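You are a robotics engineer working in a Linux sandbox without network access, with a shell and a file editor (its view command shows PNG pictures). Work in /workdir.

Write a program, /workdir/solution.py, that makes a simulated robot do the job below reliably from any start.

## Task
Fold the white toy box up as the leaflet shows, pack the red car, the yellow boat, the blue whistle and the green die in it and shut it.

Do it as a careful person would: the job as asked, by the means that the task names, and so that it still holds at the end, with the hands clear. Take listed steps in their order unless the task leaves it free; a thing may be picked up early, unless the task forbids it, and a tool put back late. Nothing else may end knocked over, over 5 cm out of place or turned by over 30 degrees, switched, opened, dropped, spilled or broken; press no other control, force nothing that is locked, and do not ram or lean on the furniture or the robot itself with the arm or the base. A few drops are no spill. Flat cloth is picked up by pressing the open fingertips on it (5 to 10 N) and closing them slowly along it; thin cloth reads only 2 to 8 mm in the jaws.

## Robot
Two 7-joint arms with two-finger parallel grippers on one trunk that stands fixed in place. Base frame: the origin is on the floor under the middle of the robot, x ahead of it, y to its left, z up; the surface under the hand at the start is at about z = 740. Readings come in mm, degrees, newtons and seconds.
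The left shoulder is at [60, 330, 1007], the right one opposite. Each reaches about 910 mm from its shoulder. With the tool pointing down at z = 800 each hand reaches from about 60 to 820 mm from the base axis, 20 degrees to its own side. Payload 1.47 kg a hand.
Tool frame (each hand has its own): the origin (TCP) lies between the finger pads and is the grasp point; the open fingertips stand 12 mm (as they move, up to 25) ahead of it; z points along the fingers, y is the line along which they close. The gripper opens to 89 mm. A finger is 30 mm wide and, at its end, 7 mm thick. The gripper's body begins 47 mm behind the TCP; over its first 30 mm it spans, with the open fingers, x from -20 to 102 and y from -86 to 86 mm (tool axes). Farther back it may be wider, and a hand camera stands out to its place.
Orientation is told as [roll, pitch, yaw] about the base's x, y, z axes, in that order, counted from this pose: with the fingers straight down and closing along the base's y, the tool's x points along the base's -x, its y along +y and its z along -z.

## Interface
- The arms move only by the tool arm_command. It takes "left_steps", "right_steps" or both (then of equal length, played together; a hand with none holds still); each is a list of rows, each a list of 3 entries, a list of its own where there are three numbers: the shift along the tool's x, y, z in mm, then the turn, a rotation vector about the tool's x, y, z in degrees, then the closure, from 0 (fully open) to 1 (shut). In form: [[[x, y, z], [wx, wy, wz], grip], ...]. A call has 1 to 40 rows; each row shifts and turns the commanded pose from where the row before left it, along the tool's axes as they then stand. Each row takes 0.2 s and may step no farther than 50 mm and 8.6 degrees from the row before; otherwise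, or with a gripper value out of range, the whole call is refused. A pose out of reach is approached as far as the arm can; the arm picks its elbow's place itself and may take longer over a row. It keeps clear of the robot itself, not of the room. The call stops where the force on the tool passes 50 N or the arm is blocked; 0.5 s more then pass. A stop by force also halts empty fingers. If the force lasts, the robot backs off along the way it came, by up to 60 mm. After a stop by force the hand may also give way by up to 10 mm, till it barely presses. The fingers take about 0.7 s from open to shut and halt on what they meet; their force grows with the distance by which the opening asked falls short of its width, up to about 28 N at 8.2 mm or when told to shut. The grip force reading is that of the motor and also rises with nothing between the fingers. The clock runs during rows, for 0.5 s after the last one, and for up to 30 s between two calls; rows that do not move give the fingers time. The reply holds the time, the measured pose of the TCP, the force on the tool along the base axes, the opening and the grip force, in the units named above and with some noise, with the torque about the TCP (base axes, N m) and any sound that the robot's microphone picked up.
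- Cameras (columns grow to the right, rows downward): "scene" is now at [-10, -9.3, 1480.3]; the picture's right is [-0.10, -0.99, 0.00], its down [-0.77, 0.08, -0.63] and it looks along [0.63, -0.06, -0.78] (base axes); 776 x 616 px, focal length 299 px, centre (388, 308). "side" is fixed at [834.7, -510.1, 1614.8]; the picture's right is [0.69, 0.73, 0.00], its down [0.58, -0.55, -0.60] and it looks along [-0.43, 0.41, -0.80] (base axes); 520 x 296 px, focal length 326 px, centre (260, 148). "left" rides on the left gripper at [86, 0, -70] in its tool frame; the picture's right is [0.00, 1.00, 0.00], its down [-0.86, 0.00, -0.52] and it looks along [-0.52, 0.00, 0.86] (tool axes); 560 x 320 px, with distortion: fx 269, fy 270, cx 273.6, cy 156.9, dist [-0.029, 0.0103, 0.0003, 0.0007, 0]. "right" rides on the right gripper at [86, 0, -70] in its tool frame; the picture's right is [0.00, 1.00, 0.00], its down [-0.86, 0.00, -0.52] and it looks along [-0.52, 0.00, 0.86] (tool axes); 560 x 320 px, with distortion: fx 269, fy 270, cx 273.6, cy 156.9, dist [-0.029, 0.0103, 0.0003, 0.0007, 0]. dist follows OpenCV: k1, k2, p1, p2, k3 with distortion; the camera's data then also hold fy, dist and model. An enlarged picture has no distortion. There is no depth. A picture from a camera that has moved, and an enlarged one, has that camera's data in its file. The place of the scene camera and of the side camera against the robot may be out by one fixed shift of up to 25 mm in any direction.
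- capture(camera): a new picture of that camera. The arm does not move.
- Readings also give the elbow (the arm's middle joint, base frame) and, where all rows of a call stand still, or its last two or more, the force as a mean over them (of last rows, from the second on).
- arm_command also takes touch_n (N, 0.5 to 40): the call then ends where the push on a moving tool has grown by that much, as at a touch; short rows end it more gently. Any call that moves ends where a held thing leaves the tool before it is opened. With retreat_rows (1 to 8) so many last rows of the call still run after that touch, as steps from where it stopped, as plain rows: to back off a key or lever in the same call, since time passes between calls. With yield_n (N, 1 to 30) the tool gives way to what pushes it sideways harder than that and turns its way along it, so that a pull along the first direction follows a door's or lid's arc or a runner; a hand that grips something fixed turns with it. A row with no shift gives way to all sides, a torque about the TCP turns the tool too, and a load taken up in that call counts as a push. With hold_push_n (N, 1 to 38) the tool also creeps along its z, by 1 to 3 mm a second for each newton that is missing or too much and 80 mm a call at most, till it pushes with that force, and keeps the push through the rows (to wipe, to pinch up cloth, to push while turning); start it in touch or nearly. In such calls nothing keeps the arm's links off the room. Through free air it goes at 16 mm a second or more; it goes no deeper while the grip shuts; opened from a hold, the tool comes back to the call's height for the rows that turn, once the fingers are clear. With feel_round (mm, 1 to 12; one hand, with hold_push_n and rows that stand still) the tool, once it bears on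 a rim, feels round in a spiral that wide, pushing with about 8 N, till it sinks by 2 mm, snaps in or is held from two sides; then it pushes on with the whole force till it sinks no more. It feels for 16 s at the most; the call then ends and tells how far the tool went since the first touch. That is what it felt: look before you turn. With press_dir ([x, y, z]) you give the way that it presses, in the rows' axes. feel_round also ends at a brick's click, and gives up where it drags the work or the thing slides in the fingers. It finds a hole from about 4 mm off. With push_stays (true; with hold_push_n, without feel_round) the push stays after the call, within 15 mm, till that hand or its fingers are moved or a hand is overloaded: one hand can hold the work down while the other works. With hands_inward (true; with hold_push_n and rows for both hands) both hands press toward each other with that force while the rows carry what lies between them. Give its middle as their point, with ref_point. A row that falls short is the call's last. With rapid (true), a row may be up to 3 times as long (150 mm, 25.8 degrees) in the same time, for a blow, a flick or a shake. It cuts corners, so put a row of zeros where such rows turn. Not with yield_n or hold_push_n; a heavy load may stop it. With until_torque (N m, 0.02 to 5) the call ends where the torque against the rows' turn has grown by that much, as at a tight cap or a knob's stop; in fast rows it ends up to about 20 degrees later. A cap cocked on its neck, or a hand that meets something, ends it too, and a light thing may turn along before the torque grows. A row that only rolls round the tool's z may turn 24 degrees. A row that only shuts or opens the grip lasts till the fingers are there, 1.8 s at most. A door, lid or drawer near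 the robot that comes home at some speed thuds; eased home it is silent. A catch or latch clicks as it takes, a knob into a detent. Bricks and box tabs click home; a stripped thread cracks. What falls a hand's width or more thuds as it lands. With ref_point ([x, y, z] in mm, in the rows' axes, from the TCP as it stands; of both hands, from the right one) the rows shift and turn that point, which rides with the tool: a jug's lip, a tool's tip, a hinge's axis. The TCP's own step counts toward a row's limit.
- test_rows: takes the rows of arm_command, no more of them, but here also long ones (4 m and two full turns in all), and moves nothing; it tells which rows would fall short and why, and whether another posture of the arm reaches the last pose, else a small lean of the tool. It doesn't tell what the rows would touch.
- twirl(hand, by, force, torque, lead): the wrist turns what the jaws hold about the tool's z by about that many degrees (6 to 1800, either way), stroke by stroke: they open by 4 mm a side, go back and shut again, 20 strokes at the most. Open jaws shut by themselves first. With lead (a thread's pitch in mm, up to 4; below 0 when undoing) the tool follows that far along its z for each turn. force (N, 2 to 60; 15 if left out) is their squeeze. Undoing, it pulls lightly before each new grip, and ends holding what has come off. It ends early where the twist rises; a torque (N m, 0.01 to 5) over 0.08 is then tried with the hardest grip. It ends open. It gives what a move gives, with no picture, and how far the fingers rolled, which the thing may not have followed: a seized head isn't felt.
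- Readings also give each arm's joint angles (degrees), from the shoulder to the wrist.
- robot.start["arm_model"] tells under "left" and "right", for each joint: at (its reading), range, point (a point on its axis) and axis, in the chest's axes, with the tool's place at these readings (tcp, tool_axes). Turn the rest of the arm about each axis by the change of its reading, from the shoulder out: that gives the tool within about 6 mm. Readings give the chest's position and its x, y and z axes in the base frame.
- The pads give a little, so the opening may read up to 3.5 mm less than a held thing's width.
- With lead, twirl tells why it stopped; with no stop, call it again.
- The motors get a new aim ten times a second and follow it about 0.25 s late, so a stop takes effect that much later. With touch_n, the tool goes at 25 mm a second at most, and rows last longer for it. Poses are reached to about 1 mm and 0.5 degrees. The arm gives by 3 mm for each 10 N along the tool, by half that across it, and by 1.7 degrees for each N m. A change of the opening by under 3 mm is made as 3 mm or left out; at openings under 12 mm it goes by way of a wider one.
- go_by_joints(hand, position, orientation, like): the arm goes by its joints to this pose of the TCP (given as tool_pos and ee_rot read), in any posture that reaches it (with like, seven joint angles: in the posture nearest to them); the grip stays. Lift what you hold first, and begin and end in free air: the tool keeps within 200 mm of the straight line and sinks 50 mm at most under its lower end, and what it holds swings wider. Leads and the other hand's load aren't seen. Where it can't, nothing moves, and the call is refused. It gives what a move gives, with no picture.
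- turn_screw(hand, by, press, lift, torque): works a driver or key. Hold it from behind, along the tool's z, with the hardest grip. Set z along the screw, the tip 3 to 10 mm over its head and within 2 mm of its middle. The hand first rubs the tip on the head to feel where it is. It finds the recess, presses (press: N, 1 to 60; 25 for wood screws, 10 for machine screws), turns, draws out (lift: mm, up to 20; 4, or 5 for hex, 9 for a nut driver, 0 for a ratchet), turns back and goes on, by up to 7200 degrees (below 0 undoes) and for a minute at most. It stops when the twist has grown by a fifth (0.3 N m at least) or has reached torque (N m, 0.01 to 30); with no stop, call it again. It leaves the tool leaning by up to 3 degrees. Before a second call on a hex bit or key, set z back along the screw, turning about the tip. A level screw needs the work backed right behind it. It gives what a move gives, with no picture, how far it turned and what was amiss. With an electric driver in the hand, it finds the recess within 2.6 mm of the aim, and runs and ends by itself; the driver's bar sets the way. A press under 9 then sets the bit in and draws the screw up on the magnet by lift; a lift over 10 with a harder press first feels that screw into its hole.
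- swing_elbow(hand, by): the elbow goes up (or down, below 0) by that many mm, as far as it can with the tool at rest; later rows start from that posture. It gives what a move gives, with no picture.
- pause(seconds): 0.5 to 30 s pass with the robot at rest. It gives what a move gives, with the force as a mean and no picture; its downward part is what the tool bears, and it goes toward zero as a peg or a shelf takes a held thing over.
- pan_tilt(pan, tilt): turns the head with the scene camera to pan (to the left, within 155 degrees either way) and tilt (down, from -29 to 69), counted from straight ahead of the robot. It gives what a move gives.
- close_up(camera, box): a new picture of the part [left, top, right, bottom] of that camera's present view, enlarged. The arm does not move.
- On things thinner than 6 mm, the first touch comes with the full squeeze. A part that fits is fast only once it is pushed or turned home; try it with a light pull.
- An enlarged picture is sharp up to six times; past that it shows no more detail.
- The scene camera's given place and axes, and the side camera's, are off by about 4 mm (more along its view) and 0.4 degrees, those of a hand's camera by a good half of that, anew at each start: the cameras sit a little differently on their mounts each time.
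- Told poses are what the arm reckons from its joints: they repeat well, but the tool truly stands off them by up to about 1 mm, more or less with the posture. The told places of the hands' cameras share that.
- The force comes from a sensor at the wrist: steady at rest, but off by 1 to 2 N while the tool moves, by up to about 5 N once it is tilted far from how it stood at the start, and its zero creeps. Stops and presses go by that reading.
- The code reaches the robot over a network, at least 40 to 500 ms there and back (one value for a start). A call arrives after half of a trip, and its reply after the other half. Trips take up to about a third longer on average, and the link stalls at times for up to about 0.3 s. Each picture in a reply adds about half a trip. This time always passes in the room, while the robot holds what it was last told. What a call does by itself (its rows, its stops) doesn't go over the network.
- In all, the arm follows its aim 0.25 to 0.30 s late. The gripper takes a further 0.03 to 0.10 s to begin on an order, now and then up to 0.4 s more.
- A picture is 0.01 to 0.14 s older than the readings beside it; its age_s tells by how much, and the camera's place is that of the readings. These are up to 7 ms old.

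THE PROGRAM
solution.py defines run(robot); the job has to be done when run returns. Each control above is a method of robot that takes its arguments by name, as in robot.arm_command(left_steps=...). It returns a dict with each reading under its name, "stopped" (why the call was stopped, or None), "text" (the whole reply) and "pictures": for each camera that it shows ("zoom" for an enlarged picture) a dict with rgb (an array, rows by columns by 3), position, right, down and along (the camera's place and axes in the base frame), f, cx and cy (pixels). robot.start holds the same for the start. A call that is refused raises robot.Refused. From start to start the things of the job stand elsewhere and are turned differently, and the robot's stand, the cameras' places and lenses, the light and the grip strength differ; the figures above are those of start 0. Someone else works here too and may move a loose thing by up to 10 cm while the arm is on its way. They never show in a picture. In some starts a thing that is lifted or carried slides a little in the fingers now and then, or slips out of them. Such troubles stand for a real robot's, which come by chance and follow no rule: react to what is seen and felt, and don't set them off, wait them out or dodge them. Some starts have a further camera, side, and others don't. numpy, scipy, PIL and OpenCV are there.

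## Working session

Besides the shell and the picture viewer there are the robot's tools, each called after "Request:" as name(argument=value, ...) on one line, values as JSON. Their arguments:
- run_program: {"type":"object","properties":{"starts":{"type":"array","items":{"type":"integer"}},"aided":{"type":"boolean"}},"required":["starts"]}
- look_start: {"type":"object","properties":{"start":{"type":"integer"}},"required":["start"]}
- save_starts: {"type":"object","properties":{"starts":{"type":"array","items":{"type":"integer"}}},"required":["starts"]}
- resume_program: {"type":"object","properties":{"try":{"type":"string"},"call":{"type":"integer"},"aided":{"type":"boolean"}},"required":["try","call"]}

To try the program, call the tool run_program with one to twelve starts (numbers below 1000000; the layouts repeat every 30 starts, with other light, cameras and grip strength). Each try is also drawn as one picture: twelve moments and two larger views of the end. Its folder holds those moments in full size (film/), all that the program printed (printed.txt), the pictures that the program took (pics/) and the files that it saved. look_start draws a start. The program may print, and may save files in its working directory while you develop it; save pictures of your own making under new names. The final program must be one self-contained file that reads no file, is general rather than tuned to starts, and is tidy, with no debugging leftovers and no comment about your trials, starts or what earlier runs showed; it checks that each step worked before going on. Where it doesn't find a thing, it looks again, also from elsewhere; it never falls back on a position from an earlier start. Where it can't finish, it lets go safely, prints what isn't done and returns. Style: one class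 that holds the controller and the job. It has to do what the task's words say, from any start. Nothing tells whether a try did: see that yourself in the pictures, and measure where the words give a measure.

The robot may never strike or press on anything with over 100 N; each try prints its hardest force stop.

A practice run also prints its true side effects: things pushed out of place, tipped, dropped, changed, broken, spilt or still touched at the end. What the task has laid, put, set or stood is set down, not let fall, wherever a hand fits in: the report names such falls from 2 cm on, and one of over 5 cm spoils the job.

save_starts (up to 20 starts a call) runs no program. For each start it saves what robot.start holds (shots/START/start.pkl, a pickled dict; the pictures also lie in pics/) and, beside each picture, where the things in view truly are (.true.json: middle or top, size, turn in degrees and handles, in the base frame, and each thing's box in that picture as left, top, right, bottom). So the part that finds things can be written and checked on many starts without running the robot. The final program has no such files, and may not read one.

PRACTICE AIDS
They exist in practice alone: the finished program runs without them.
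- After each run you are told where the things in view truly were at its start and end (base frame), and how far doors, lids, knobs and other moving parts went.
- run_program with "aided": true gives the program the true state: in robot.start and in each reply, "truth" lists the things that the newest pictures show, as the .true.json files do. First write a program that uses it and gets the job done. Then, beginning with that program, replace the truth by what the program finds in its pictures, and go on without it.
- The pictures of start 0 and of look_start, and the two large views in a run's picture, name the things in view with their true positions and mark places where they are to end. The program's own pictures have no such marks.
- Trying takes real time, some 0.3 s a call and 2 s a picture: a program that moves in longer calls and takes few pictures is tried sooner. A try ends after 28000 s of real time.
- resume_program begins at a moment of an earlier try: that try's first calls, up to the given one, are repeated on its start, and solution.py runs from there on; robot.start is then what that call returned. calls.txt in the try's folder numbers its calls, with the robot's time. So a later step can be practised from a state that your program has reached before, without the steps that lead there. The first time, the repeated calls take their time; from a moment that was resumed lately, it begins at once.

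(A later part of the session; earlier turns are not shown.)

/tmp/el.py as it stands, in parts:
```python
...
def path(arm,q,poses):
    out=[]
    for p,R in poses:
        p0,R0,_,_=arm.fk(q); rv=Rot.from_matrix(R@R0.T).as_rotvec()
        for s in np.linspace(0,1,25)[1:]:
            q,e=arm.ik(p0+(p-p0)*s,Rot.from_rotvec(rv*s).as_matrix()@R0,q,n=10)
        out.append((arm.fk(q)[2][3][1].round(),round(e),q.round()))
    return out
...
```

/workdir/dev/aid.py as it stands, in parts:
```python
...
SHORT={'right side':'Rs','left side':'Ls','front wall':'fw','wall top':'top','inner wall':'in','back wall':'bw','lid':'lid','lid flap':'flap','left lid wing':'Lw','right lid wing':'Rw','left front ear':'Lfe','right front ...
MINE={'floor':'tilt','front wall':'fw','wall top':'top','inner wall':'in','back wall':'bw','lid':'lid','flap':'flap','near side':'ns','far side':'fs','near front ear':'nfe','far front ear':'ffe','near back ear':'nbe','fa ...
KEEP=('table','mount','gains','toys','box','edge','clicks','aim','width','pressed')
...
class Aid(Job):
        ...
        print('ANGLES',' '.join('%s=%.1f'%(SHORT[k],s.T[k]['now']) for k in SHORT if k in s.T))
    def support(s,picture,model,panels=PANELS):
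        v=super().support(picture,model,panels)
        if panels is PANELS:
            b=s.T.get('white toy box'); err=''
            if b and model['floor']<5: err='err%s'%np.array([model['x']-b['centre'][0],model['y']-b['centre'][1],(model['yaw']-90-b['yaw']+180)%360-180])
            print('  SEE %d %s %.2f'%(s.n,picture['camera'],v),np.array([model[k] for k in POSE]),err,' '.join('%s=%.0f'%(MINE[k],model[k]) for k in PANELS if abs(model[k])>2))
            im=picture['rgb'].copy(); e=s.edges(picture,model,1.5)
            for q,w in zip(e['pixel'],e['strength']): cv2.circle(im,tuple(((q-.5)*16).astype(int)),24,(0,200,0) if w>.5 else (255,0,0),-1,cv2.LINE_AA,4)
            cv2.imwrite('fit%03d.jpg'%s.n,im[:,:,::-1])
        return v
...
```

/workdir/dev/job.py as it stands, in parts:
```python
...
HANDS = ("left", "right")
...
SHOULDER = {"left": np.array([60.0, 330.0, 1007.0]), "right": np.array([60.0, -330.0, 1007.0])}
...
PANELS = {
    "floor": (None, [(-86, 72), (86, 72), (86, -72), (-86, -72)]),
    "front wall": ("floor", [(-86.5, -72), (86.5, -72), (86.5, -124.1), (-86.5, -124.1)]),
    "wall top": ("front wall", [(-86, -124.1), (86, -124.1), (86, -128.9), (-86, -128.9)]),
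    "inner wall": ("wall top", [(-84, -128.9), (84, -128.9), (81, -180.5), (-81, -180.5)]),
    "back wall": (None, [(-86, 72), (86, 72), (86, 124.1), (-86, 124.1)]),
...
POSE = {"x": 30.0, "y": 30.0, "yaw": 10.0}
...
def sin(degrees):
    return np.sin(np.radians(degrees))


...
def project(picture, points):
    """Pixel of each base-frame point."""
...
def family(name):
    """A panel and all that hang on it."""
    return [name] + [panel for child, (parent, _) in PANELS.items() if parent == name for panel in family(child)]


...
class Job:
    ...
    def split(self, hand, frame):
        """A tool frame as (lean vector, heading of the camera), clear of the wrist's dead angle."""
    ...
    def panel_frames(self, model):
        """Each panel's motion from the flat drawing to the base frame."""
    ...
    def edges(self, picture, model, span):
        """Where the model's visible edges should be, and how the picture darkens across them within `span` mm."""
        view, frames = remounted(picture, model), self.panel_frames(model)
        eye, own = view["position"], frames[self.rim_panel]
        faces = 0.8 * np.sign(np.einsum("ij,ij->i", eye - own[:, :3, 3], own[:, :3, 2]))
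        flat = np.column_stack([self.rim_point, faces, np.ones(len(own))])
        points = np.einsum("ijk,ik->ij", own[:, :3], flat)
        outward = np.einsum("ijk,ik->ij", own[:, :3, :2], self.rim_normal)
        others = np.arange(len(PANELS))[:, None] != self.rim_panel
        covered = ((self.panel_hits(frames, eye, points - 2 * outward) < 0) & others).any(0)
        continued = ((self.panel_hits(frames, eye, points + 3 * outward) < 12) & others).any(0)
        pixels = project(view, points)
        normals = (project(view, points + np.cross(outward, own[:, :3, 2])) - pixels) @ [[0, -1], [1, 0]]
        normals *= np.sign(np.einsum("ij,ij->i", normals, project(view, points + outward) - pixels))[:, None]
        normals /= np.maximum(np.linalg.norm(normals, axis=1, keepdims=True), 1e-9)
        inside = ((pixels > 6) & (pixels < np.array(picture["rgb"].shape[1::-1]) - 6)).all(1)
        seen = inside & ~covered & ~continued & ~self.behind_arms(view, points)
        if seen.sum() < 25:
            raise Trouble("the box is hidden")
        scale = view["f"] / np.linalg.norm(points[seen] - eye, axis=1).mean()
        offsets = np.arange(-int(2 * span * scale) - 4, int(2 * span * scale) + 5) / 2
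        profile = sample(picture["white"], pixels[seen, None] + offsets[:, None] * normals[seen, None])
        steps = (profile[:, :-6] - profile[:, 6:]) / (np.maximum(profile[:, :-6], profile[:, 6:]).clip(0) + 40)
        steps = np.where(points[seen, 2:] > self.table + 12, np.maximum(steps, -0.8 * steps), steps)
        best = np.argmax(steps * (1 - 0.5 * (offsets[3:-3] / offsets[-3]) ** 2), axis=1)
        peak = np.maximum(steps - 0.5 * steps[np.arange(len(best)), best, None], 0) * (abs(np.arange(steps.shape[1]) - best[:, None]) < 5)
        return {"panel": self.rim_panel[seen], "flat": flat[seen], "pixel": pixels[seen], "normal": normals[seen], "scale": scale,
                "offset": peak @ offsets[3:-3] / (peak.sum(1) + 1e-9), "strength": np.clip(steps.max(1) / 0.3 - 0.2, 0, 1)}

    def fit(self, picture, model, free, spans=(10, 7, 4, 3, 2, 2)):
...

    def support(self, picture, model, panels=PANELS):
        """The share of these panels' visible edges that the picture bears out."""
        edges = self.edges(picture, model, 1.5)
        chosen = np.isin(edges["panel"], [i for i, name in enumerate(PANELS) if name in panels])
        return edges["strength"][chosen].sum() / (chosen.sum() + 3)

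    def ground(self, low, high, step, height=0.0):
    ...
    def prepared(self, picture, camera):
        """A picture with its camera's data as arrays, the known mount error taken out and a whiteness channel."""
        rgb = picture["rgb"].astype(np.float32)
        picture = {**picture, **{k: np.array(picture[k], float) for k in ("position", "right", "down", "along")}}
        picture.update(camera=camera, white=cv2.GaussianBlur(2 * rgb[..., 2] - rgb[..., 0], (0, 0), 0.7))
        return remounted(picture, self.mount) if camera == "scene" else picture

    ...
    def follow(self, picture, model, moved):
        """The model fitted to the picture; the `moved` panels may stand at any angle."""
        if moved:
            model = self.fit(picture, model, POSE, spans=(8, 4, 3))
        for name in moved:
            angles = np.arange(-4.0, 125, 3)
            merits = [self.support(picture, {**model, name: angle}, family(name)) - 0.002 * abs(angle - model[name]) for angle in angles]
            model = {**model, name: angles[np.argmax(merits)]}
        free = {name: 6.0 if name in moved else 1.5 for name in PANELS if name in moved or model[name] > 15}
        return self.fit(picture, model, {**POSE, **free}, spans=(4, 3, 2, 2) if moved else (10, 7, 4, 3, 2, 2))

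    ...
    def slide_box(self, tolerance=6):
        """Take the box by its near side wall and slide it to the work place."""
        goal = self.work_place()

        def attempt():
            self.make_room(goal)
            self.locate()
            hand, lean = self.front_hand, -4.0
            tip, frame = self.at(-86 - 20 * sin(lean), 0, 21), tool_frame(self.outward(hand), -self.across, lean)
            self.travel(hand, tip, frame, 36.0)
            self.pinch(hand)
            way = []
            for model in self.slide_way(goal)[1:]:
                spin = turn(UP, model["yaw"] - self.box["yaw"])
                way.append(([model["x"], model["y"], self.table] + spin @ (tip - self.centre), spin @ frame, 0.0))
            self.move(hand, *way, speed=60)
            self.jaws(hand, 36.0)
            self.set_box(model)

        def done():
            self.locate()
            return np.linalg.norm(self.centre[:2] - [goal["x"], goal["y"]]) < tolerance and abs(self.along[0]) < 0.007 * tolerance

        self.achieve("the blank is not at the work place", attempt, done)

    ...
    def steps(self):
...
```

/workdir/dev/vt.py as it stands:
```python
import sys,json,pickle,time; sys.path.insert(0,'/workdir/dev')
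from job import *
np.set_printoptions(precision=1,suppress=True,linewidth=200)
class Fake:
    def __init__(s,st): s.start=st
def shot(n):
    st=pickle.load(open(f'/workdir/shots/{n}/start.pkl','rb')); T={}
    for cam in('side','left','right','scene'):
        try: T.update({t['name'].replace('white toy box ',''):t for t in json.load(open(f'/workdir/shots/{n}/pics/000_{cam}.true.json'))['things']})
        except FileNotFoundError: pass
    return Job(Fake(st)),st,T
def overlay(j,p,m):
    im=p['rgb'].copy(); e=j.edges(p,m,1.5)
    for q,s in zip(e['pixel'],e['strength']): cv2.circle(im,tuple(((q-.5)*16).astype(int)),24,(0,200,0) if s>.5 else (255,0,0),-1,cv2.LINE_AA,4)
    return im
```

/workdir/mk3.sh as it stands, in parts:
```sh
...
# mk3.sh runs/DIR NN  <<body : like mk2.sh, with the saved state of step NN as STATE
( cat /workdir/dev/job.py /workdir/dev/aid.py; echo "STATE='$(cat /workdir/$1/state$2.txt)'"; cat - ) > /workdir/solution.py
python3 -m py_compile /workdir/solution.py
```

View /tmp/v.png

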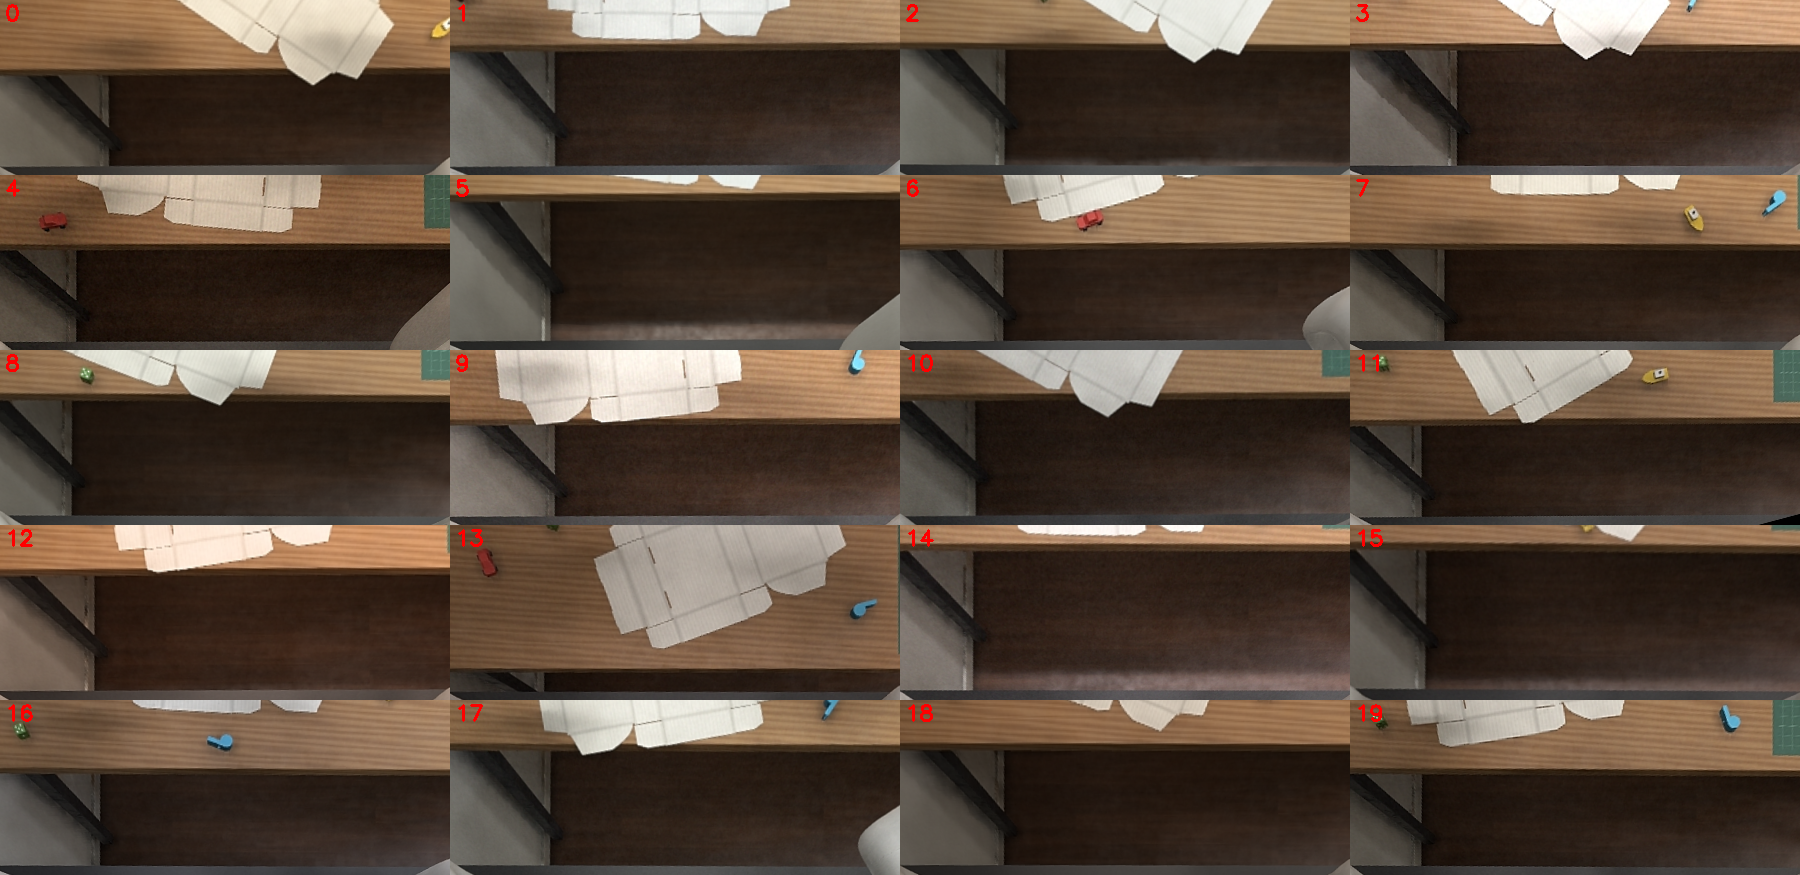

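```bash
cd /workdir; head -50 runs/059_start9/calls.txt | cut -c1-120; ls runs/059_start9/pics | grep png | tr '\n' ' '; grep SEE runs/059_start9/log.txt | cut -c1-110 | head -20
```

```text
1 4.4 s go_by_joints
2 8.4 s go_by_joints
3 8.8 s capture
4 11.8 s close_up
5 15.3 s arm_command
6 17.9 s arm_command
7 19.3 s arm_command
8 20.4 s arm_command
9 22.0 s arm_command
10 23.6 s arm_command
11 25.6 s go_by_joints
12 26.0 s close_up
13 29.9 s arm_command
14 31.4 s pause
15 31.8 s capture
16 38.2 s arm_command
17 39.6 s pause
18 40.1 s capture
19 44.3 s go_by_joints
20 47.7 s arm_command
21 49.1 s pause
22 49.5 s capture
23 51.9 s swing_elbow
24 57.5 s arm_command
25 58.9 s pause
26 59.3 s capture
27 63.0 s go_by_joints
28 63.4 s close_up
29 64.4 s close_up
30 65.4 s capture
31 66.3 s capture
32 67.1 s close_up
33 67.7 s capture
34 68.5 s close_up
35 69.1 s capture
36 69.8 s close_up
37 70.4 s capture
38 71.1 s close_up
39 71.9 s capture
40 72.7 s close_up
41 73.3 s capture
42 74.0 s close_up
43 78.5 s arm_command
44 79.0 s capture
45 81.0 s arm_command
46 83.1 s arm_command
47 84.7 s arm_command
48 89.3 s arm_command
49 93.3 s arm_command
50 94.7 s arm_command
000_left.png 000_right.png 000_scene.png 000_side.png 004_scene.png 005_zoom.png 016_zoom.png 020_left.png 024_left.png 029_right.png 035_right.png 038_zoom.png 039_zoom.png 040_scene.png 041_scene.png 042_zoom.png 043_scene.png 044_zoom.png 045_scene.png 046_zoom.png 047_scene.png 048_zoom.png 049_scene.png 050_zoom.png 051_scene.png 052_zoom.png 055_left.png 069_scene.png 070_zoom.png 071_scene.png 072_zoom.png 073_scene.png 074_zoom.png 075_scene.png 076_zoom.png 077_zoom.png 082_zoom.png 118_zoom.png 122_zoom.png 134_zoom.png 138_zoom.png 151_zoom.png 155_zoom.png 167_zoom.png 168_scene.png 169_zoom.png 170_scene.png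 171_zoom.png 172_scene.png 173_zoom.png 174_scene.png 175_zoom.png 176_zoom.png 180_zoom.png 192_zoom.png 196_zoom.png 208_zoom.png 212_zoom.png 223_zoom.png 227_zoom.png 239_zoom.png 240_scene.png 241_zoom.png 242_scene.png 243_zoom.png 244_scene.png 245_zoom.png 246_scene.png 247_zoom.png 248_zoom.png 252_zoom.png 263_zoom.png 267_zoom.png 278_zoom.png 283_zoom.png 294_zoom.png 298_zoom.png 309_zoom.png   SEE 4 scene 0.95 [486.7  60.4  95.3] err[-12.3   8.4  -0.7] 
  SEE 12 scene 0.91 [487.2  59.   95.3] err[-12.8   7.   -0.7] 
  SEE 15 left 0.96 [500.1  47.8  95.5] err[ 0.1 -4.2 -0.5] 
  SEE 18 left 0.97 [499.4  56.4  95.5] err[-0.6  4.4 -0.5] 
  SEE 22 right 0.95 [499.9  47.3  95.8] err[-0.1 -4.7 -0.2] 
  SEE 26 right 0.96 [500.5  55.8  95.9] err[ 0.5  3.8 -0.1] 
  SEE 28 scene 0.92 [487.2  59.   95.3] err[-12.8   7.   -0.7] 
  SEE 63 scene 0.98 [499.9  51.8  95.7] err[-0.1 -0.2 -0.3] 
  SEE 67 scene 0.95 [499.9  51.9  95.7] err[-0.1 -0.1 -0.3] 
  SEE 96 scene 0.89 [500.3  52.1  96.1] err[0.3 0.1 0.1] ns=59
  SEE 99 scene 0.86 [500.7  52.   96.1] err[-0.3 -0.   0.1] ns=59
  SEE 109 scene 0.86 [500.2  52.1  96.1] err[0.2 0.1 0.1] ns=59
  SEE 113 scene 0.82 [500.4  52.3  96.1] err[0.4 0.3 0.1] ns=59
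  SEE 123 scene 0.83 [500.4  52.8  96.1] err[ 0.4 -0.2  0.1] ns=59
  SEE 127 scene 0.77 [500.5  52.9  96.1] err[-0.5 -0.1  0.1] ns=58
  SEE 137 scene 0.81 [500.2  53.6  96.1] err[ 0.2 -0.4  0.1] ns=59
  SEE 146 scene 0.80 [500.2  53.6  96.1] err[ 0.2 -0.4  0.1] ns=59
  SEE 150 scene 0.77 [500.1  53.7  96.1] err[ 0.1 -0.3  0.1] ns=59
  SEE 160 scene 0.82 [499.5  54.   96.2] err[0.5 0.  0.2] ns=59
  SEE 164 scene 0.77 [500.1  53.9  96.2] err[ 0.1 -0.1  0.2] ns=59
```

```bash
cd /workdir; cat > dev/rp.py <<'EOF'
"""offline: replay the SEE pictures of a run"""
import sys,re,glob,json,pickle,zlib,base64; sys.path.insert(0,'/workdir/dev')
from vt import *
MINE={'floor':'tilt','front wall':'fw','wall top':'top','inner wall':'in','back wall':'bw','lid':'lid','flap':'flap','near side':'ns','far side':'fs','near front ear':'nfe','far front ear':'ffe','near back ear':'nbe','far back ear':'fbe','near wing':'nw','far wing':'fw_'}
BACK={v:k for k,v in MINE.items()}
def sees(run):
    d='/workdir/runs/'+run; j,st,_=shot(0)
    j.__dict__.update(pickle.loads(zlib.decompress(base64.b64decode(open(sorted(glob.glob(d+'/state*.txt'))[0]).read()))))
    for h in HANDS:
        j.state[h+'_tool_pos']=[400,SHOULDER[h][1]*.95,1040]; j.state[h+'_ee_rot']=[0,0,180]; j.state[h+'_elbow']=[60,SHOULDER[h][1],1300]
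    pics=[f for f in sorted(glob.glob(d+'/pics/*.png')) if '/000_' not in f]
    calls=[int(l.split()[0]) for l in open(d+'/calls.txt') if l.split()[-1] in('capture','close_up')]
    pic=dict(zip(calls,pics)); T={}; out=[]; step=-1; parked={'l':True,'r':True}; ctrl=''
    for l in open(d+'/log.txt'):
        if l.startswith('STEP'): step=int(l.split()[1])
        if re.match(r'\d+ ',l):
            T.update({k:float(v) for k,v in re.findall(r'(\w+)=(-?\d+)',l)})
            m=re.match(r'\d+ \d+s( \w+)? ([lr])\[',l)
            if m: parked[m[2]]=m[1]==' go_by_joints' and '27' in l.split(']')[0][-7:]
        m=re.match(r'  SEE (\d+) scene ([\d.]+) \[([^]]*)\]',l)
        if m and step>0 and int(m[1]) in pic:
            model={**dict.fromkeys(PANELS,0.),**dict(zip(POSE,map(float,m[3].split()))),**{BACK[k]:float(v) for k,v in re.findall(r'(\w+)=(-?\d+)',l)}}
            s=np.sin(np.radians(model['yaw']))>0
            nf={'L':'near' if s else 'far','R':'far' if s else 'near'}
            truth={}
            for k,v in T.items():
                name={'fw':'front wall','top':'wall top','in':'inner wall','bw':'back wall','lid':'lid','flap':'flap'}.get(k) or (k[0] in nf and nf[k[0]]+{'s':' side','fe':' front ear','be':' back ear','w':' wing'}[k[1:]])
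                if name: truth[name]=v
            out.append(dict(n=int(m[1]),step=step,model=model,truth=truth,parked=all(parked.values()),file=pic[int(m[1])]))
    return j,out
def load(j,f):
    p=json.load(open(f[:-3]+'json')); p['rgb']=cv2.imread(f)[:,:,::-1].copy()
    return j.prepared(p,'scene')
def brief(m): return ' '.join('%s=%.0f'%(MINE[k],m[k]) for k in PANELS if abs(m.get(k,0))>2)
EOF
cat > /tmp/s1.py <<'EOF'
import sys; sys.path.insert(0,'/workdir/dev')
from rp import *
ims=[]
for run in ['059_start%d'%i for i in (0,1,2,5,6,8,9)]:
    j,S=sees(run); last=None
    for s in S:
        if s['step']==1 and s['parked'] and s['truth'].get('near side',0)>20:
            key=(round(s['truth']['near side']/4),round(s['truth'].get('near front ear',0)/6))
            if key==last: continue
            last=key; p=load(j,s['file'])
            m=j.follow(p,{**s['model'],'near side':88.,'near front ear':0,'near back ear':0},['near side'])
            print(run,s['n'],'truth',brief(s['truth']),'| was',brief(s['model']),'| now',brief(m),'%.2f'%j.support(p,m))
            q=project(p,j.panel_frames(m)[0][:3,3]+[-60,0,0]).astype(int); im=overlay(j,p,{**m,**s['truth']})
            im=cv2.copyMakeBorder(im,200,200,250,250,0)[q[1]+50:q[1]+350,q[0]+20:q[0]+480].copy(); cv2.putText(im,'%s %d'%(run,s['n']),(5,20),0,.6,(255,0,0),2); ims.append(im)
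ims+=[ims[0]*0]*(-len(ims)%4)
cv2.imwrite('/tmp/v.png',np.vstack([np.hstack(ims[i:i+4]) for i in range(0,len(ims),4)])[:,:,::-1])
EOF
python3 /tmp/s1.py
```

```text
059_start0 87 truth ns=88 nfe=-13 nbe=-13 | was ns=89 | now ns=89 0.80
059_start1 81 truth ns=40 | was ns=40 | now ns=40 0.98
059_start1 133 truth ns=55 | was ns=54 | now ns=54 0.97
059_start2 103 truth ns=89 nfe=-13 nbe=-12 | was ns=90 | now ns=90 0.77
059_start5 87 truth ns=87 nfe=-11 nbe=-11 | was ns=89 | now ns=89 0.86
059_start6 127 truth ns=91 nfe=-21 nbe=-21 | was ns=56 | now ns=56 0.82
059_start6 141 truth ns=93 nfe=-29 nbe=-28 | was ns=94 | now ns=94 0.81
059_start8 128 truth ns=95 nfe=-37 nbe=-37 | was ns=62 | now ns=96 0.80
059_start9 96 truth ns=88 nfe=-12 nbe=-12 | was ns=59 | now ns=59 0.89
059_start9 109 truth ns=90 nfe=-17 nbe=-17 | was ns=59 | now ns=59 0.86
059_start9 123 truth ns=92 nfe=-24 nbe=-24 | was ns=59 | now ns=59 0.83
059_start9 137 truth ns=93 nfe=-28 nbe=-28 | was ns=59 | now ns=59 0.81
059_start9 174 truth ns=94 nfe=-31 nbe=-31 | was ns=59 | now ns=59 0.80
```

View /tmp/v.png

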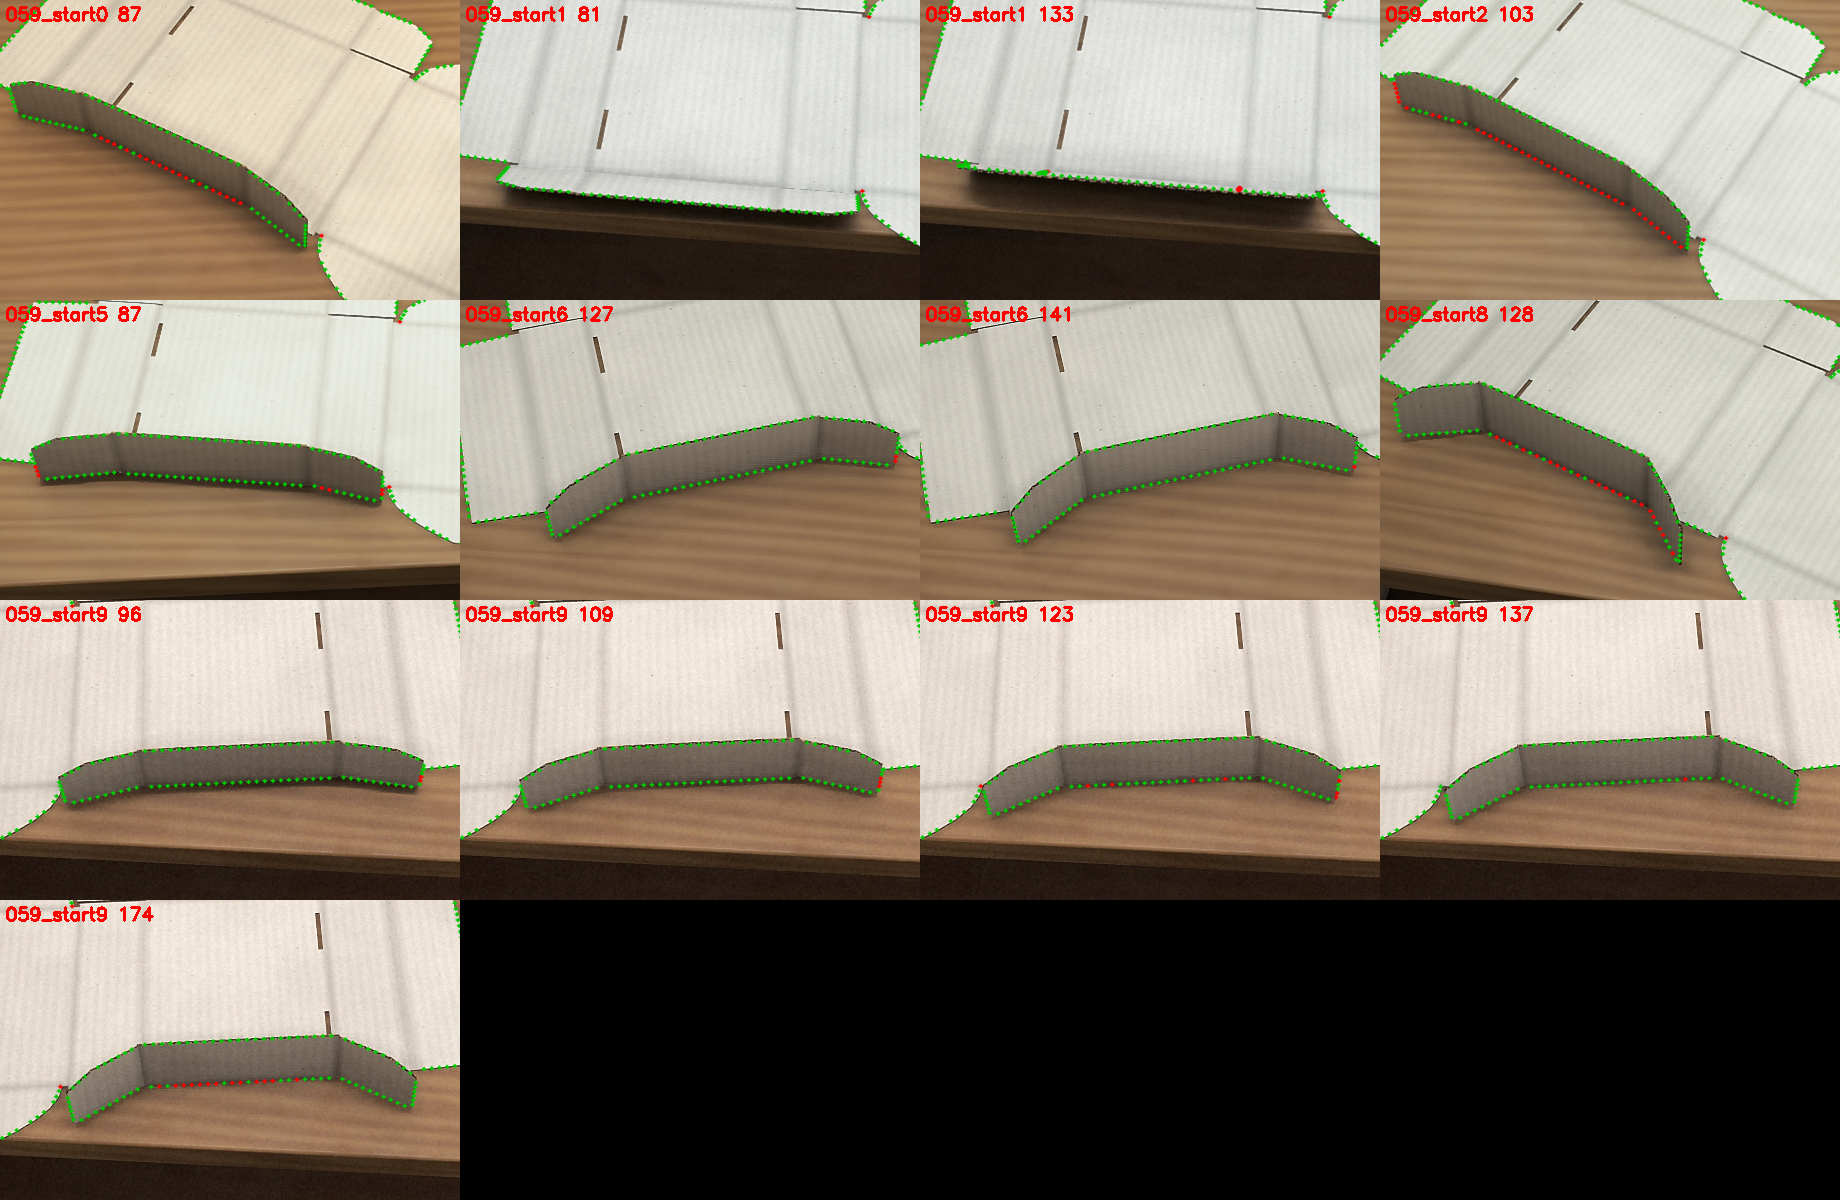

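```bash
cd /workdir; cp dev/job.py dev/job_059.py; python3 - <<'EOF'
s=open('dev/job.py').read()
def rep(a,b,n=1):
    global s
    assert s.count(a)==n,(s.count(a),a)
    s=s.replace(a,b)
rep('''        faces = 0.8 * np.sign(np.einsum("ij,ij->i", eye - own[:, :3, 3], own[:, :3, 2]))
        flat = np.column_stack([self.rim_point, faces, np.ones(len(own))])
''','''        facing = np.einsum("ij,ij->i", eye - own[:, :3, 3], own[:, :3, 2])
        flat = np.column_stack([self.rim_point, 0.8 * np.sign(facing), np.ones(len(own))])
''')
rep('''        scale = view["f"] / np.linalg.norm(points[seen] - eye, axis=1).mean()
''','''        distance = np.linalg.norm(points[seen] - eye, axis=1).mean()
        scale = view["f"] / distance
''')
rep('''                "offset": peak @ offsets[3:-3] / (peak.sum(1) + 1e-9), "strength": np.clip(steps.max(1) / 0.3 - 0.2, 0, 1)}
''','''                "offset": peak @ offsets[3:-3] / (peak.sum(1) + 1e-9), "strength": np.clip(steps.max(1) / 0.3 - 0.2, 0, 1),
                "evidence": (np.minimum(steps.max(1), 0.6) - 0.12) @ np.clip(5 * abs(facing[seen]) / distance, 0.4, 1)}
''')
rep('''    def support(self, picture, model, panels=PANELS):
        """The share of these panels' visible edges that the picture bears out."""
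        edges = self.edges(picture, model, 1.5)
        chosen = np.isin(edges["panel"], [i for i, name in enumerate(PANELS) if name in panels])
        return edges["strength"][chosen].sum() / (chosen.sum() + 3)
''','''    def support(self, picture, model):
        """The share of the model's visible edges that the picture bears out."""
        return self.edges(picture, model, 1.5)["strength"].mean()
''')
rep('''            angles = np.arange(-4.0, 125, 3)
            merits = [self.support(picture, {**model, name: angle}, family(name)) - 0.002 * abs(angle - model[name]) for angle in angles]
''','''            angles = np.arange(-46.0 if "ear" in name else -1.0, 125, 3)
            merits = [self.edges(picture, {**model, name: angle}, 1.5)["evidence"] - 0.02 * abs(angle - model[name]) for angle in angles]
''')
rep('''if name in moved or model[name] > 15}''','''if name in moved or abs(model[name]) > 5}''')
open('dev/job.py','w').write(s)
a=open('dev/aid.py').read()
a=a.replace("def support(s,picture,model,panels=PANELS):\n        v=super().support(picture,model,panels)\n        if panels is PANELS:","def support(s,picture,model):\n        v=super().support(picture,model)\n        if 1:")
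open('dev/aid.py','w').write(a)
EOF
cat > /tmp/s2.py <<'EOF'
import sys; sys.path.insert(0,'/workdir/dev')
from rp import *
from multiprocessing import Pool
MOVED={1:family('near side'),2:family('far side'),3:['near front ear','far front ear'],4:['near back ear','far back ear'],5:['front wall','wall top','inner wall'],6:['floor','back wall'],7:['flap'],8:['near wing'],9:['far wing'],10:['floor','back wall'],15:['lid','back wall','lid']}
def one(run):
    j,S=sees(run); last=None; out=[]
    for s in S:
        if s['step'] in MOVED and s['parked'] and abs(s['model']['x']-500)<200:
            mv=MOVED[s['step']]; tr={**dict.fromkeys(PANELS,0.),**s['truth'],'floor':s['model']['floor']}
            key=(s['step'],[round(tr[k]/6) for k in mv])
            if key==last: continue
            last=key; p=load(j,s['file']); txt='%s c%d s%d truth %s'%(run[4:],s['n'],s['step'],[int(tr[k]) for k in mv])
            for pri in ([tr[k] for k in mv],[0]*3,[88,-12,-12] if s['step']<3 else [44,0] if s['step'] in(6,10) else [88]*3):
                try:
                    m=j.follow(p,{**s['model'],**tr,**dict(zip(mv,map(float,pri)))},mv)
                    bad=max(abs(m[k]-tr[k]) for k in mv)>6
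                    txt+=' | %s %.2f%s'%([int(m[k]) for k in mv],j.support(p,m),' BAD' if bad else '')
                except Trouble as t: txt+=' | '+str(t)
            out.append(txt)
    return '\n'.join(out)
if __name__=='__main__':
    cv2.setNumThreads(1)
    print('\n'.join(Pool(4).map(one,sys.argv[1:])))
EOF
nproc; time OMP_NUM_THREADS=1 python3 /tmp/s2.py 059_start{0,1,2,5,6,8,9} > /tmp/o.txt; grep -c . /tmp/o.txt; grep -E "BAD|s1 " /tmp/o.txt
```

```text
2
Still running in the background as job /tmp/bash_jobs.1000/16295f77e7d7 (pid 7073).
```

```bash
top -bn1 | head -12; cat /tmp/o.txt | head
```

```text
top - 14:21:31 up  6:39,  0 users,  load average: 1.32, 2.44, 1.65
Tasks: 79 total, 1 running, 78 sleep, 0 d-sleep, 0 stopped, 0 zombie
%Cpu(s):  0.0 us,  2.4 sy,  0.0 ni, 97.6 id,  0.0 wa,  0.0 hi,  0.0 si,  0.0 st 
MiB Mem :   3984.7 total,   3535.7 free,    321.6 used,    351.7 buff/cache     
MiB Swap:      0.0 total,      0.0 free,      0.0 used.   3663.2 avail Mem 

  PID USER      PR  NI    VIRT    RES    SHR S  %CPU  %MEM     TIME+ COMMAND
    1 root      10 -10   63484  12108   9120 S   0.0   0.3   0:49.79 process_a+
    2 root      20   0       0      0      0 S   0.0   0.0   0:00.01 kthreadd
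    3 root      20   0       0      0      0 S   0.0   0.0   0:00.00 pool_work+
    4 root       0 -20       0      0      0 I   0.0   0.0   0:00.00 kworker/R+
    5 root       0 -20       0      0      0 I   0.0   0.0   0:00.00 kworker/R+
start0 c62 s1 truth [0, 0, 0] | [0, 0, 0] 0.99 | [0, 0, 0] 0.99 | [0, 0, 0] 0.99
start0 c87 s1 truth [88, -13, -13] | [89, -13, -12] 0.92 | [89, -13, -12] 0.92 | [89, -13, -12] 0.92
start0 c105 s2 truth [0, 0, 0] | [0, 0, 0] 0.98 | [0, 0, 0] 0.98 | [82, -1, -2] 0.96 BAD
start0 c127 s2 truth [86, -7, -7] | [86, -6, -6] 0.99 | [86, -6, -6] 0.99 | [86, -6, -6] 0.99
start0 c128 s3 truth [-13, -7] | [-13, -6] 0.99 | [-13, -6] 0.99 | [-13, -6] 0.99
start0 c148 s3 truth [92, 90] | [92, 91] 0.98 | [92, 91] 0.98 | [92, 91] 0.98
start0 c149 s4 truth [-13, -7] | [-12, -6] 0.98 | [-12, -6] 0.98 | [-12, -6] 0.98
start0 c170 s4 truth [91, 88] | [88, 88] 0.98 | [88, 88] 0.98 | [88, 88] 0.98
start0 c171 s5 truth [0, 0, 0] | [0, 0, 0] 0.98 | [0, 0, 0] 0.98 | [97, 82, 88] 0.88 BAD
start0 c219 s5 truth [90, 90, 90] | [89, 15, 112] 0.92 BAD | [89, 18, 6] 0.88 BAD | [89, 15, 112] 0.92 BAD
```

```bash
cat /tmp/bash_jobs.1000/16295f77e7d7/stderr; grep -c . /tmp/o.txt; grep -E "BAD|s1 " /tmp/o.txt
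```

```text
real	9m41.451s
user	17m30.566s
sys	0m1.151s
120
start0 c62 s1 truth [0, 0, 0] | [0, 0, 0] 0.99 | [0, 0, 0] 0.99 | [0, 0, 0] 0.99
start0 c87 s1 truth [88, -13, -13] | [89, -13, -12] 0.92 | [89, -13, -12] 0.92 | [89, -13, -12] 0.92
start0 c105 s2 truth [0, 0, 0] | [0, 0, 0] 0.98 | [0, 0, 0] 0.98 | [82, -1, -2] 0.96 BAD
start0 c171 s5 truth [0, 0, 0] | [0, 0, 0] 0.98 | [0, 0, 0] 0.98 | [97, 82, 88] 0.88 BAD
start0 c219 s5 truth [90, 90, 90] | [89, 15, 112] 0.92 BAD | [89, 18, 6] 0.88 BAD | [89, 15, 112] 0.92 BAD
start0 c241 s6 truth [41, 42] | [40, 0] 0.93 BAD | [40, 0] 0.93 BAD | [40, 0] 0.93 BAD
start0 c242 s7 truth [0] | [11] 0.57 BAD | [11] 0.57 BAD | [54] 0.57 BAD
start0 c265 s7 truth [89] | [30] 0.58 BAD | [30] 0.58 BAD | [30] 0.58 BAD
start0 c266 s8 truth [0] | [44] 0.53 BAD | [44] 0.53 BAD | [44] 0.53 BAD
start0 c290 s8 truth [87] | [23] 0.56 BAD | [23] 0.56 BAD | [23] 0.56 BAD
start0 c291 s9 truth [0] | [30] 0.52 BAD | [30] 0.52 BAD | [56] 0.51 BAD
start0 c313 s9 truth [87] | [56] 0.50 BAD | [31] 0.50 BAD | [56] 0.50 BAD
start0 c314 s10 truth [40, 41] | [40, 0] 0.93 BAD | [40, 0] 0.93 BAD | [40, 0] 0.93 BAD
start0 c396 s15 truth [0, 36, 0] | [0, 36, 0] 0.95 | [37, 14, 37] 0.74 BAD | [37, 91, 37] 0.72 BAD
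start1 c47 s1 truth [0, 0, 0] | [0, 0, 0] 0.99 | [0, 0, 0] 0.99 | [0, 0, 0] 0.99
start1 c81 s1 truth [40, 0, 0] | [39, 0, 0] 0.99 | [39, 0, 0] 0.99 | [39, 0, 0] 0.99
start1 c133 s1 truth [55, 0, 0] | [53, 0, 0] 0.99 | [53, 0, 0] 0.99 | [104, -9, -9] 0.82 BAD
start2 c78 s1 truth [0, 0, 0] | [0, 0, 0] 0.99 | [0, 0, 0] 0.99 | [0, 0, 0] 0.99
start2 c103 s1 truth [89, -13, -12] | [89, -13, -12] 0.87 | [89, -12, -12] 0.87 | [89, -13, -12] 0.87
start2 c121 s2 truth [0, 0, 0] | [0, 0, 1] 0.98 | [0, 0, 1] 0.98 | [79, -3, -2] 0.95 BAD
start2 c187 s5 truth [0, 0, 0] | [0, 0, 0] 0.97 | [0, 0, 0] 0.97 | [95, 83, 89] 0.87 BAD
start2 c236 s5 truth [90, 88, 91] | [89, 12, 102] 0.91 BAD | [88, 16, 7] 0.89 BAD | [89, 13, 80] 0.89 BAD
start2 c257 s6 truth [41, 41] | [40, 0] 0.91 BAD | [40, 0] 0.91 BAD | [40, 0] 0.91 BAD
start2 c258 s7 truth [0] | [58] 0.54 BAD | [58] 0.54 BAD | [58] 0.54 BAD
start2 c280 s7 truth [88] | [38] 0.56 BAD | [38] 0.56 BAD | [38] 0.56 BAD
start2 c281 s8 truth [0] | [-1] 0.51 | [-1] 0.51 | [47] 0.51 BAD
start2 c306 s8 truth [90] | [32] 0.54 BAD | [32] 0.54 BAD | [32] 0.54 BAD
start2 c307 s9 truth [0] | [-1] 0.48 | [-1] 0.48 | [91] 0.48 BAD
start2 c341 s9 truth [87] | [88] 0.49 | [-1] 0.49 BAD | [88] 0.49
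start2 c342 s10 truth [40, 40] | [40, 0] 0.90 BAD | [40, 0] 0.90 BAD | [40, 0] 0.90 BAD
start2 c424 s15 truth [0, 36, 0] | [0, 36, 0] 0.93 | [36, 15, 36] 0.73 BAD | [92, 85, 92] 0.68 BAD
start2 c440 s15 truth [93, 90, 93] | [99, 86, 99] 0.88 BAD | [0, 5, 0] 0.75 BAD | [99, 86, 99] 0.88 BAD
start5 c63 s1 truth [0, 0, 0] | [0, 0, 0] 0.99 | [0, 0, 0] 0.99 | [0, 0, 0] 0.99
start5 c87 s1 truth [87, -11, -11] | [88, -11, -11] 0.97 | [88, -11, -11] 0.97 | [88, -11, -11] 0.97
start5 c104 s1 truth [88, -11, -11] | [89, -11, -11] 0.98 | [56, -7, -7] 0.89 BAD | [89, -11, -11] 0.98
start5 c105 s2 truth [0, 0, 0] | [0, 0, 0] 0.98 | [0, 0, 0] 0.98 | [83, -2, -2] 0.96 BAD
start5 c171 s5 truth [0, 0, 0] | [0, 0, 0] 0.98 | [0, 0, 0] 0.98 | [94, 80, 88] 0.89 BAD
start5 c220 s5 truth [90, 90, 89] | [87, 15, 80] 0.88 BAD | [87, 18, 3] 0.88 BAD | [87, 17, 5] 0.88 BAD
start5 c241 s6 truth [40, 41] | [40, 0] 0.91 BAD | [40, 0] 0.91 BAD | [40, 0] 0.91 BAD
start5 c242 s7 truth [0] | [11] 0.54 BAD | [11] 0.54 BAD | [69] 0.50 BAD
start5 c264 s7 truth [88] | [40] 0.55 BAD | [40] 0.55 BAD | [40] 0.55 BAD
start5 c265 s8 truth [0] | [44] 0.51 BAD | [44] 0.51 BAD | [47] 0.51 BAD
start5 c289 s8 truth [88] | [26] 0.53 BAD | [26] 0.53 BAD | [26] 0.53 BAD
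start5 c290 s9 truth [0] | [44] 0.48 BAD | [44] 0.48 BAD | [62] 0.48 BAD
start5 c311 s9 truth [87] | [52] 0.50 BAD | [46] 0.49 BAD | [52] 0.50 BAD
start5 c312 s10 truth [40, 40] | [39, 0] 0.91 BAD | [39, 0] 0.91 BAD | [39, 0] 0.91 BAD
start5 c408 s15 truth [0, 36, 0] | [0, 35, 0] 0.93 | [19, 18, 19] 0.71 BAD | [93, 85, 93] 0.68 BAD
start5 c422 s15 truth [48, 90, 48] | [48, 47, 48] 0.93 BAD | [100, 1, 100] 0.59 BAD | [87, 13, 87] 0.56 BAD
start6 c92 s1 truth [0, 0, 0] | [0, 0, 0] 0.99 | [0, 0, 0] 0.99 | [0, 0, 0] 0.99
start6 c127 s1 truth [91, -21, -21] | [91, -22, -21] 0.97 | [91, -22, -21] 0.97 | [91, -21, -21] 0.97
start6 c141 s1 truth [93, -29, -28] | [94, -29, -29] 0.96 | [94, -29, -29] 0.96 | [94, -29, -29] 0.96
start6 c159 s2 truth [0, 0, 0] | [0, 0, 0] 0.94 | [0, 0, 0] 0.94 | [80, -1, -2] 0.92 BAD
start6 c225 s5 truth [0, 0, 0] | [0, -1, 1] 0.98 | [0, -1, 1] 0.98 | [94, 83, 86] 0.91 BAD
start6 c272 s5 truth [90, 89, 90] | [89, 15, 112] 0.92 BAD | [89, 18, 4] 0.89 BAD | [89, 13, 115] 0.92 BAD
start6 c293 s6 truth [41, 41] | [40, 0] 0.91 BAD | [40, 0] 0.91 BAD | [40, 0] 0.91 BAD
start6 c294 s7 truth [0] | [58] 0.55 BAD | [58] 0.55 BAD | [58] 0.55 BAD
start6 c315 s7 truth [88] | [34] 0.56 BAD | [34] 0.56 BAD | [34] 0.56 BAD
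start6 c316 s8 truth [0] | [47] 0.51 BAD | [47] 0.51 BAD | [47] 0.51 BAD
start6 c339 s8 truth [87] | [29] 0.55 BAD | [29] 0.55 BAD | [29] 0.55 BAD
start6 c340 s9 truth [0] | [2] 0.48 | [2] 0.48 | [89] 0.48 BAD
start6 c363 s9 truth [89] | [91] 0.49 | [-1] 0.49 BAD | [91] 0.49
start6 c364 s10 truth [40, 40] | [40, 0] 0.91 BAD | [40, 0] 0.91 BAD | [40, 0] 0.91 BAD
start6 c446 s15 truth [0, 36, 0] | [0, 35, 0] 0.94 | [36, 14, 36] 0.73 BAD | [93, 85, 93] 0.68 BAD
start6 c463 s15 truth [92, 90, 92] | [4, 86, 4] 0.72 BAD | [91, 88, 91] 0.94 | [98, 86, 98] 0.88 BAD
start8 c92 s1 truth [0, 0, 0] | [0, 0, 0] 0.99 | [0, 0, 0] 0.99 | [0, 0, 0] 0.99
start8 c128 s1 truth [95, -37, -37] | [95, -38, -37] 0.93 | [95, -38, -37] 0.93 | [95, -38, -37] 0.93
start8 c160 s2 truth [0, 0, 0] | [0, 0, 0] 0.95 | [0, 0, 0] 0.95 | [81, -3, -2] 0.93 BAD
start8 c226 s5 truth [0, 0, 0] | [0, 0, 0] 0.98 | [0, 0, 0] 0.98 | [95, 80, 89] 0.88 BAD
start8 c272 s5 truth [90, 88, 91] | [89, 15, 77] 0.89 BAD | [89, 18, 4] 0.89 BAD | [89, 16, 77] 0.89 BAD
start8 c294 s6 truth [40, 40] | [40, 0] 0.91 BAD | [40, 0] 0.91 BAD | [40, 0] 0.91 BAD
start8 c295 s7 truth [0] | [55] 0.60 BAD | [55] 0.60 BAD | [57] 0.60 BAD
start8 c318 s7 truth [88] | [37] 0.58 BAD | [37] 0.58 BAD | [37] 0.58 BAD
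start8 c319 s8 truth [0] | [47] 0.54 BAD | [47] 0.54 BAD | [47] 0.54 BAD
start8 c344 s8 truth [91] | [32] 0.57 BAD | [32] 0.58 BAD | [32] 0.57 BAD
start8 c345 s9 truth [0] | [13] 0.51 BAD | [13] 0.51 BAD | [96] 0.51 BAD
start8 c368 s9 truth [88] | [96] 0.51 BAD | [13] 0.51 BAD | [96] 0.51 BAD
start8 c369 s10 truth [39, 39] | [38, 0] 0.91 BAD | [38, 0] 0.91 BAD | [38, 0] 0.91 BAD
start8 c451 s15 truth [0, 36, 0] | [0, 35, 0] 0.94 | [11, 26, 11] 0.86 BAD | [102, 90, 102] 0.81 BAD
start8 c465 s15 truth [50, 90, 50] | [17, 73, 17] 0.76 BAD | [98, 1, 98] 0.51 BAD | [46, 47, 46] 0.70 BAD
start9 c63 s1 truth [0, 0, 0] | [0, 0, 0] 0.99 | [0, 0, 0] 0.99 | [0, 0, 0] 0.99
start9 c96 s1 truth [88, -12, -12] | [89, -12, -12] 0.99 | [89, -12, -12] 0.99 | [89, -12, -12] 0.99
start9 c109 s1 truth [90, -17, -17] | [92, -17, -17] 0.97 | [92, -17, -17] 0.97 | [92, -17, -17] 0.97
start9 c123 s1 truth [92, -24, -24] | [93, -24, -23] 0.95 | [93, -23, -23] 0.95 | [93, -23, -23] 0.95
start9 c137 s1 truth [93, -28, -28] | [94, -28, -28] 0.95 | [94, -28, -28] 0.95 | [94, -28, -28] 0.95
```

```bash
cd /workdir; sed -i "s/'floor':s\['model'\]\['floor'\]}/'floor':s['model']['floor']}; tr['back wall']=tr['back wall']*(tr['floor']<5)/; s/if s\['step'\] in MOVED and/if s['step'] in STEPS and/; s/^def one/STEPS=eval(sys.argv[1])\ndef one/; s/sys.argv\[1:\]/sys.argv[2:]/; s/Pool(4)/Pool(2)/; s/for pri in (\[tr\[k\] for k in mv\],/for pri in (/" /tmp/s2.py; time OMP_NUM_THREADS=1 python3 /tmp/s2.py "(7,8,9,10)" 059_start{0,2,5,8}
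```

```text
start0 c242 s7 truth [0] | [0] 0.92 | [1] 0.92
start0 c265 s7 truth [89] | [88] 0.93 | [88] 0.93
start0 c266 s8 truth [0] | [0] 0.93 | [0] 0.93
start0 c290 s8 truth [87] | [88] 0.92 | [88] 0.92
start0 c291 s9 truth [0] | [0] 0.93 | [0] 0.93
start0 c313 s9 truth [87] | [87] 0.93 | [87] 0.92
start0 c314 s10 truth [40, 0] | [40, 0] 0.93 | [40, 0] 0.93
start0 c323 s10 truth [0, 36] | [0, 35] 0.93 | [0, 35] 0.93
start2 c258 s7 truth [0] | [1] 0.90 | [2] 0.90
start2 c280 s7 truth [88] | [87] 0.91 | [87] 0.91
start2 c281 s8 truth [0] | [-1] 0.91 | [0] 0.91
start2 c306 s8 truth [90] | [91] 0.91 | [91] 0.91
start2 c307 s9 truth [0] | [0] 0.90 | [0] 0.90
start2 c341 s9 truth [87] | [87] 0.90 | [87] 0.90
start2 c342 s10 truth [40, 0] | [40, 0] 0.90 | [40, 0] 0.90
start2 c351 s10 truth [0, 36] | [0, 35] 0.91 | [0, 35] 0.91
start5 c242 s7 truth [0] | [1] 0.91 | [1] 0.91
start5 c264 s7 truth [88] | [88] 0.91 | [88] 0.91
start5 c265 s8 truth [0] | [-1] 0.92 | [0] 0.92
start5 c289 s8 truth [88] | [90] 0.91 | [90] 0.91
start5 c290 s9 truth [0] | [0] 0.91 | [0] 0.91
start5 c311 s9 truth [87] | [87] 0.91 | [87] 0.91
start5 c312 s10 truth [40, 0] | [39, 0] 0.91 | [39, 0] 0.91
start5 c321 s10 truth [0, 36] | [0, 35] 0.91 | [0, 35] 0.91
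start8 c295 s7 truth [0] | [1] 0.91 | [1] 0.91
start8 c318 s7 truth [88] | [88] 0.92 | [88] 0.92
start8 c319 s8 truth [0] | [-1] 0.91 | [-1] 0.91
start8 c344 s8 truth [91] | [92] 0.90 | [92] 0.90
start8 c345 s9 truth [0] | [0] 0.90 | [0] 0.90
start8 c368 s9 truth [88] | [88] 0.91 | [88] 0.91
start8 c369 s10 truth [39, 0] | [38, 0] 0.91 | [38, 0] 0.91
start8 c378 s10 truth [0, 36] | [0, 35] 0.92 | [0, 35] 0.92
real	1m0.750s
user	1m50.342s
sys	0m0.409s
```

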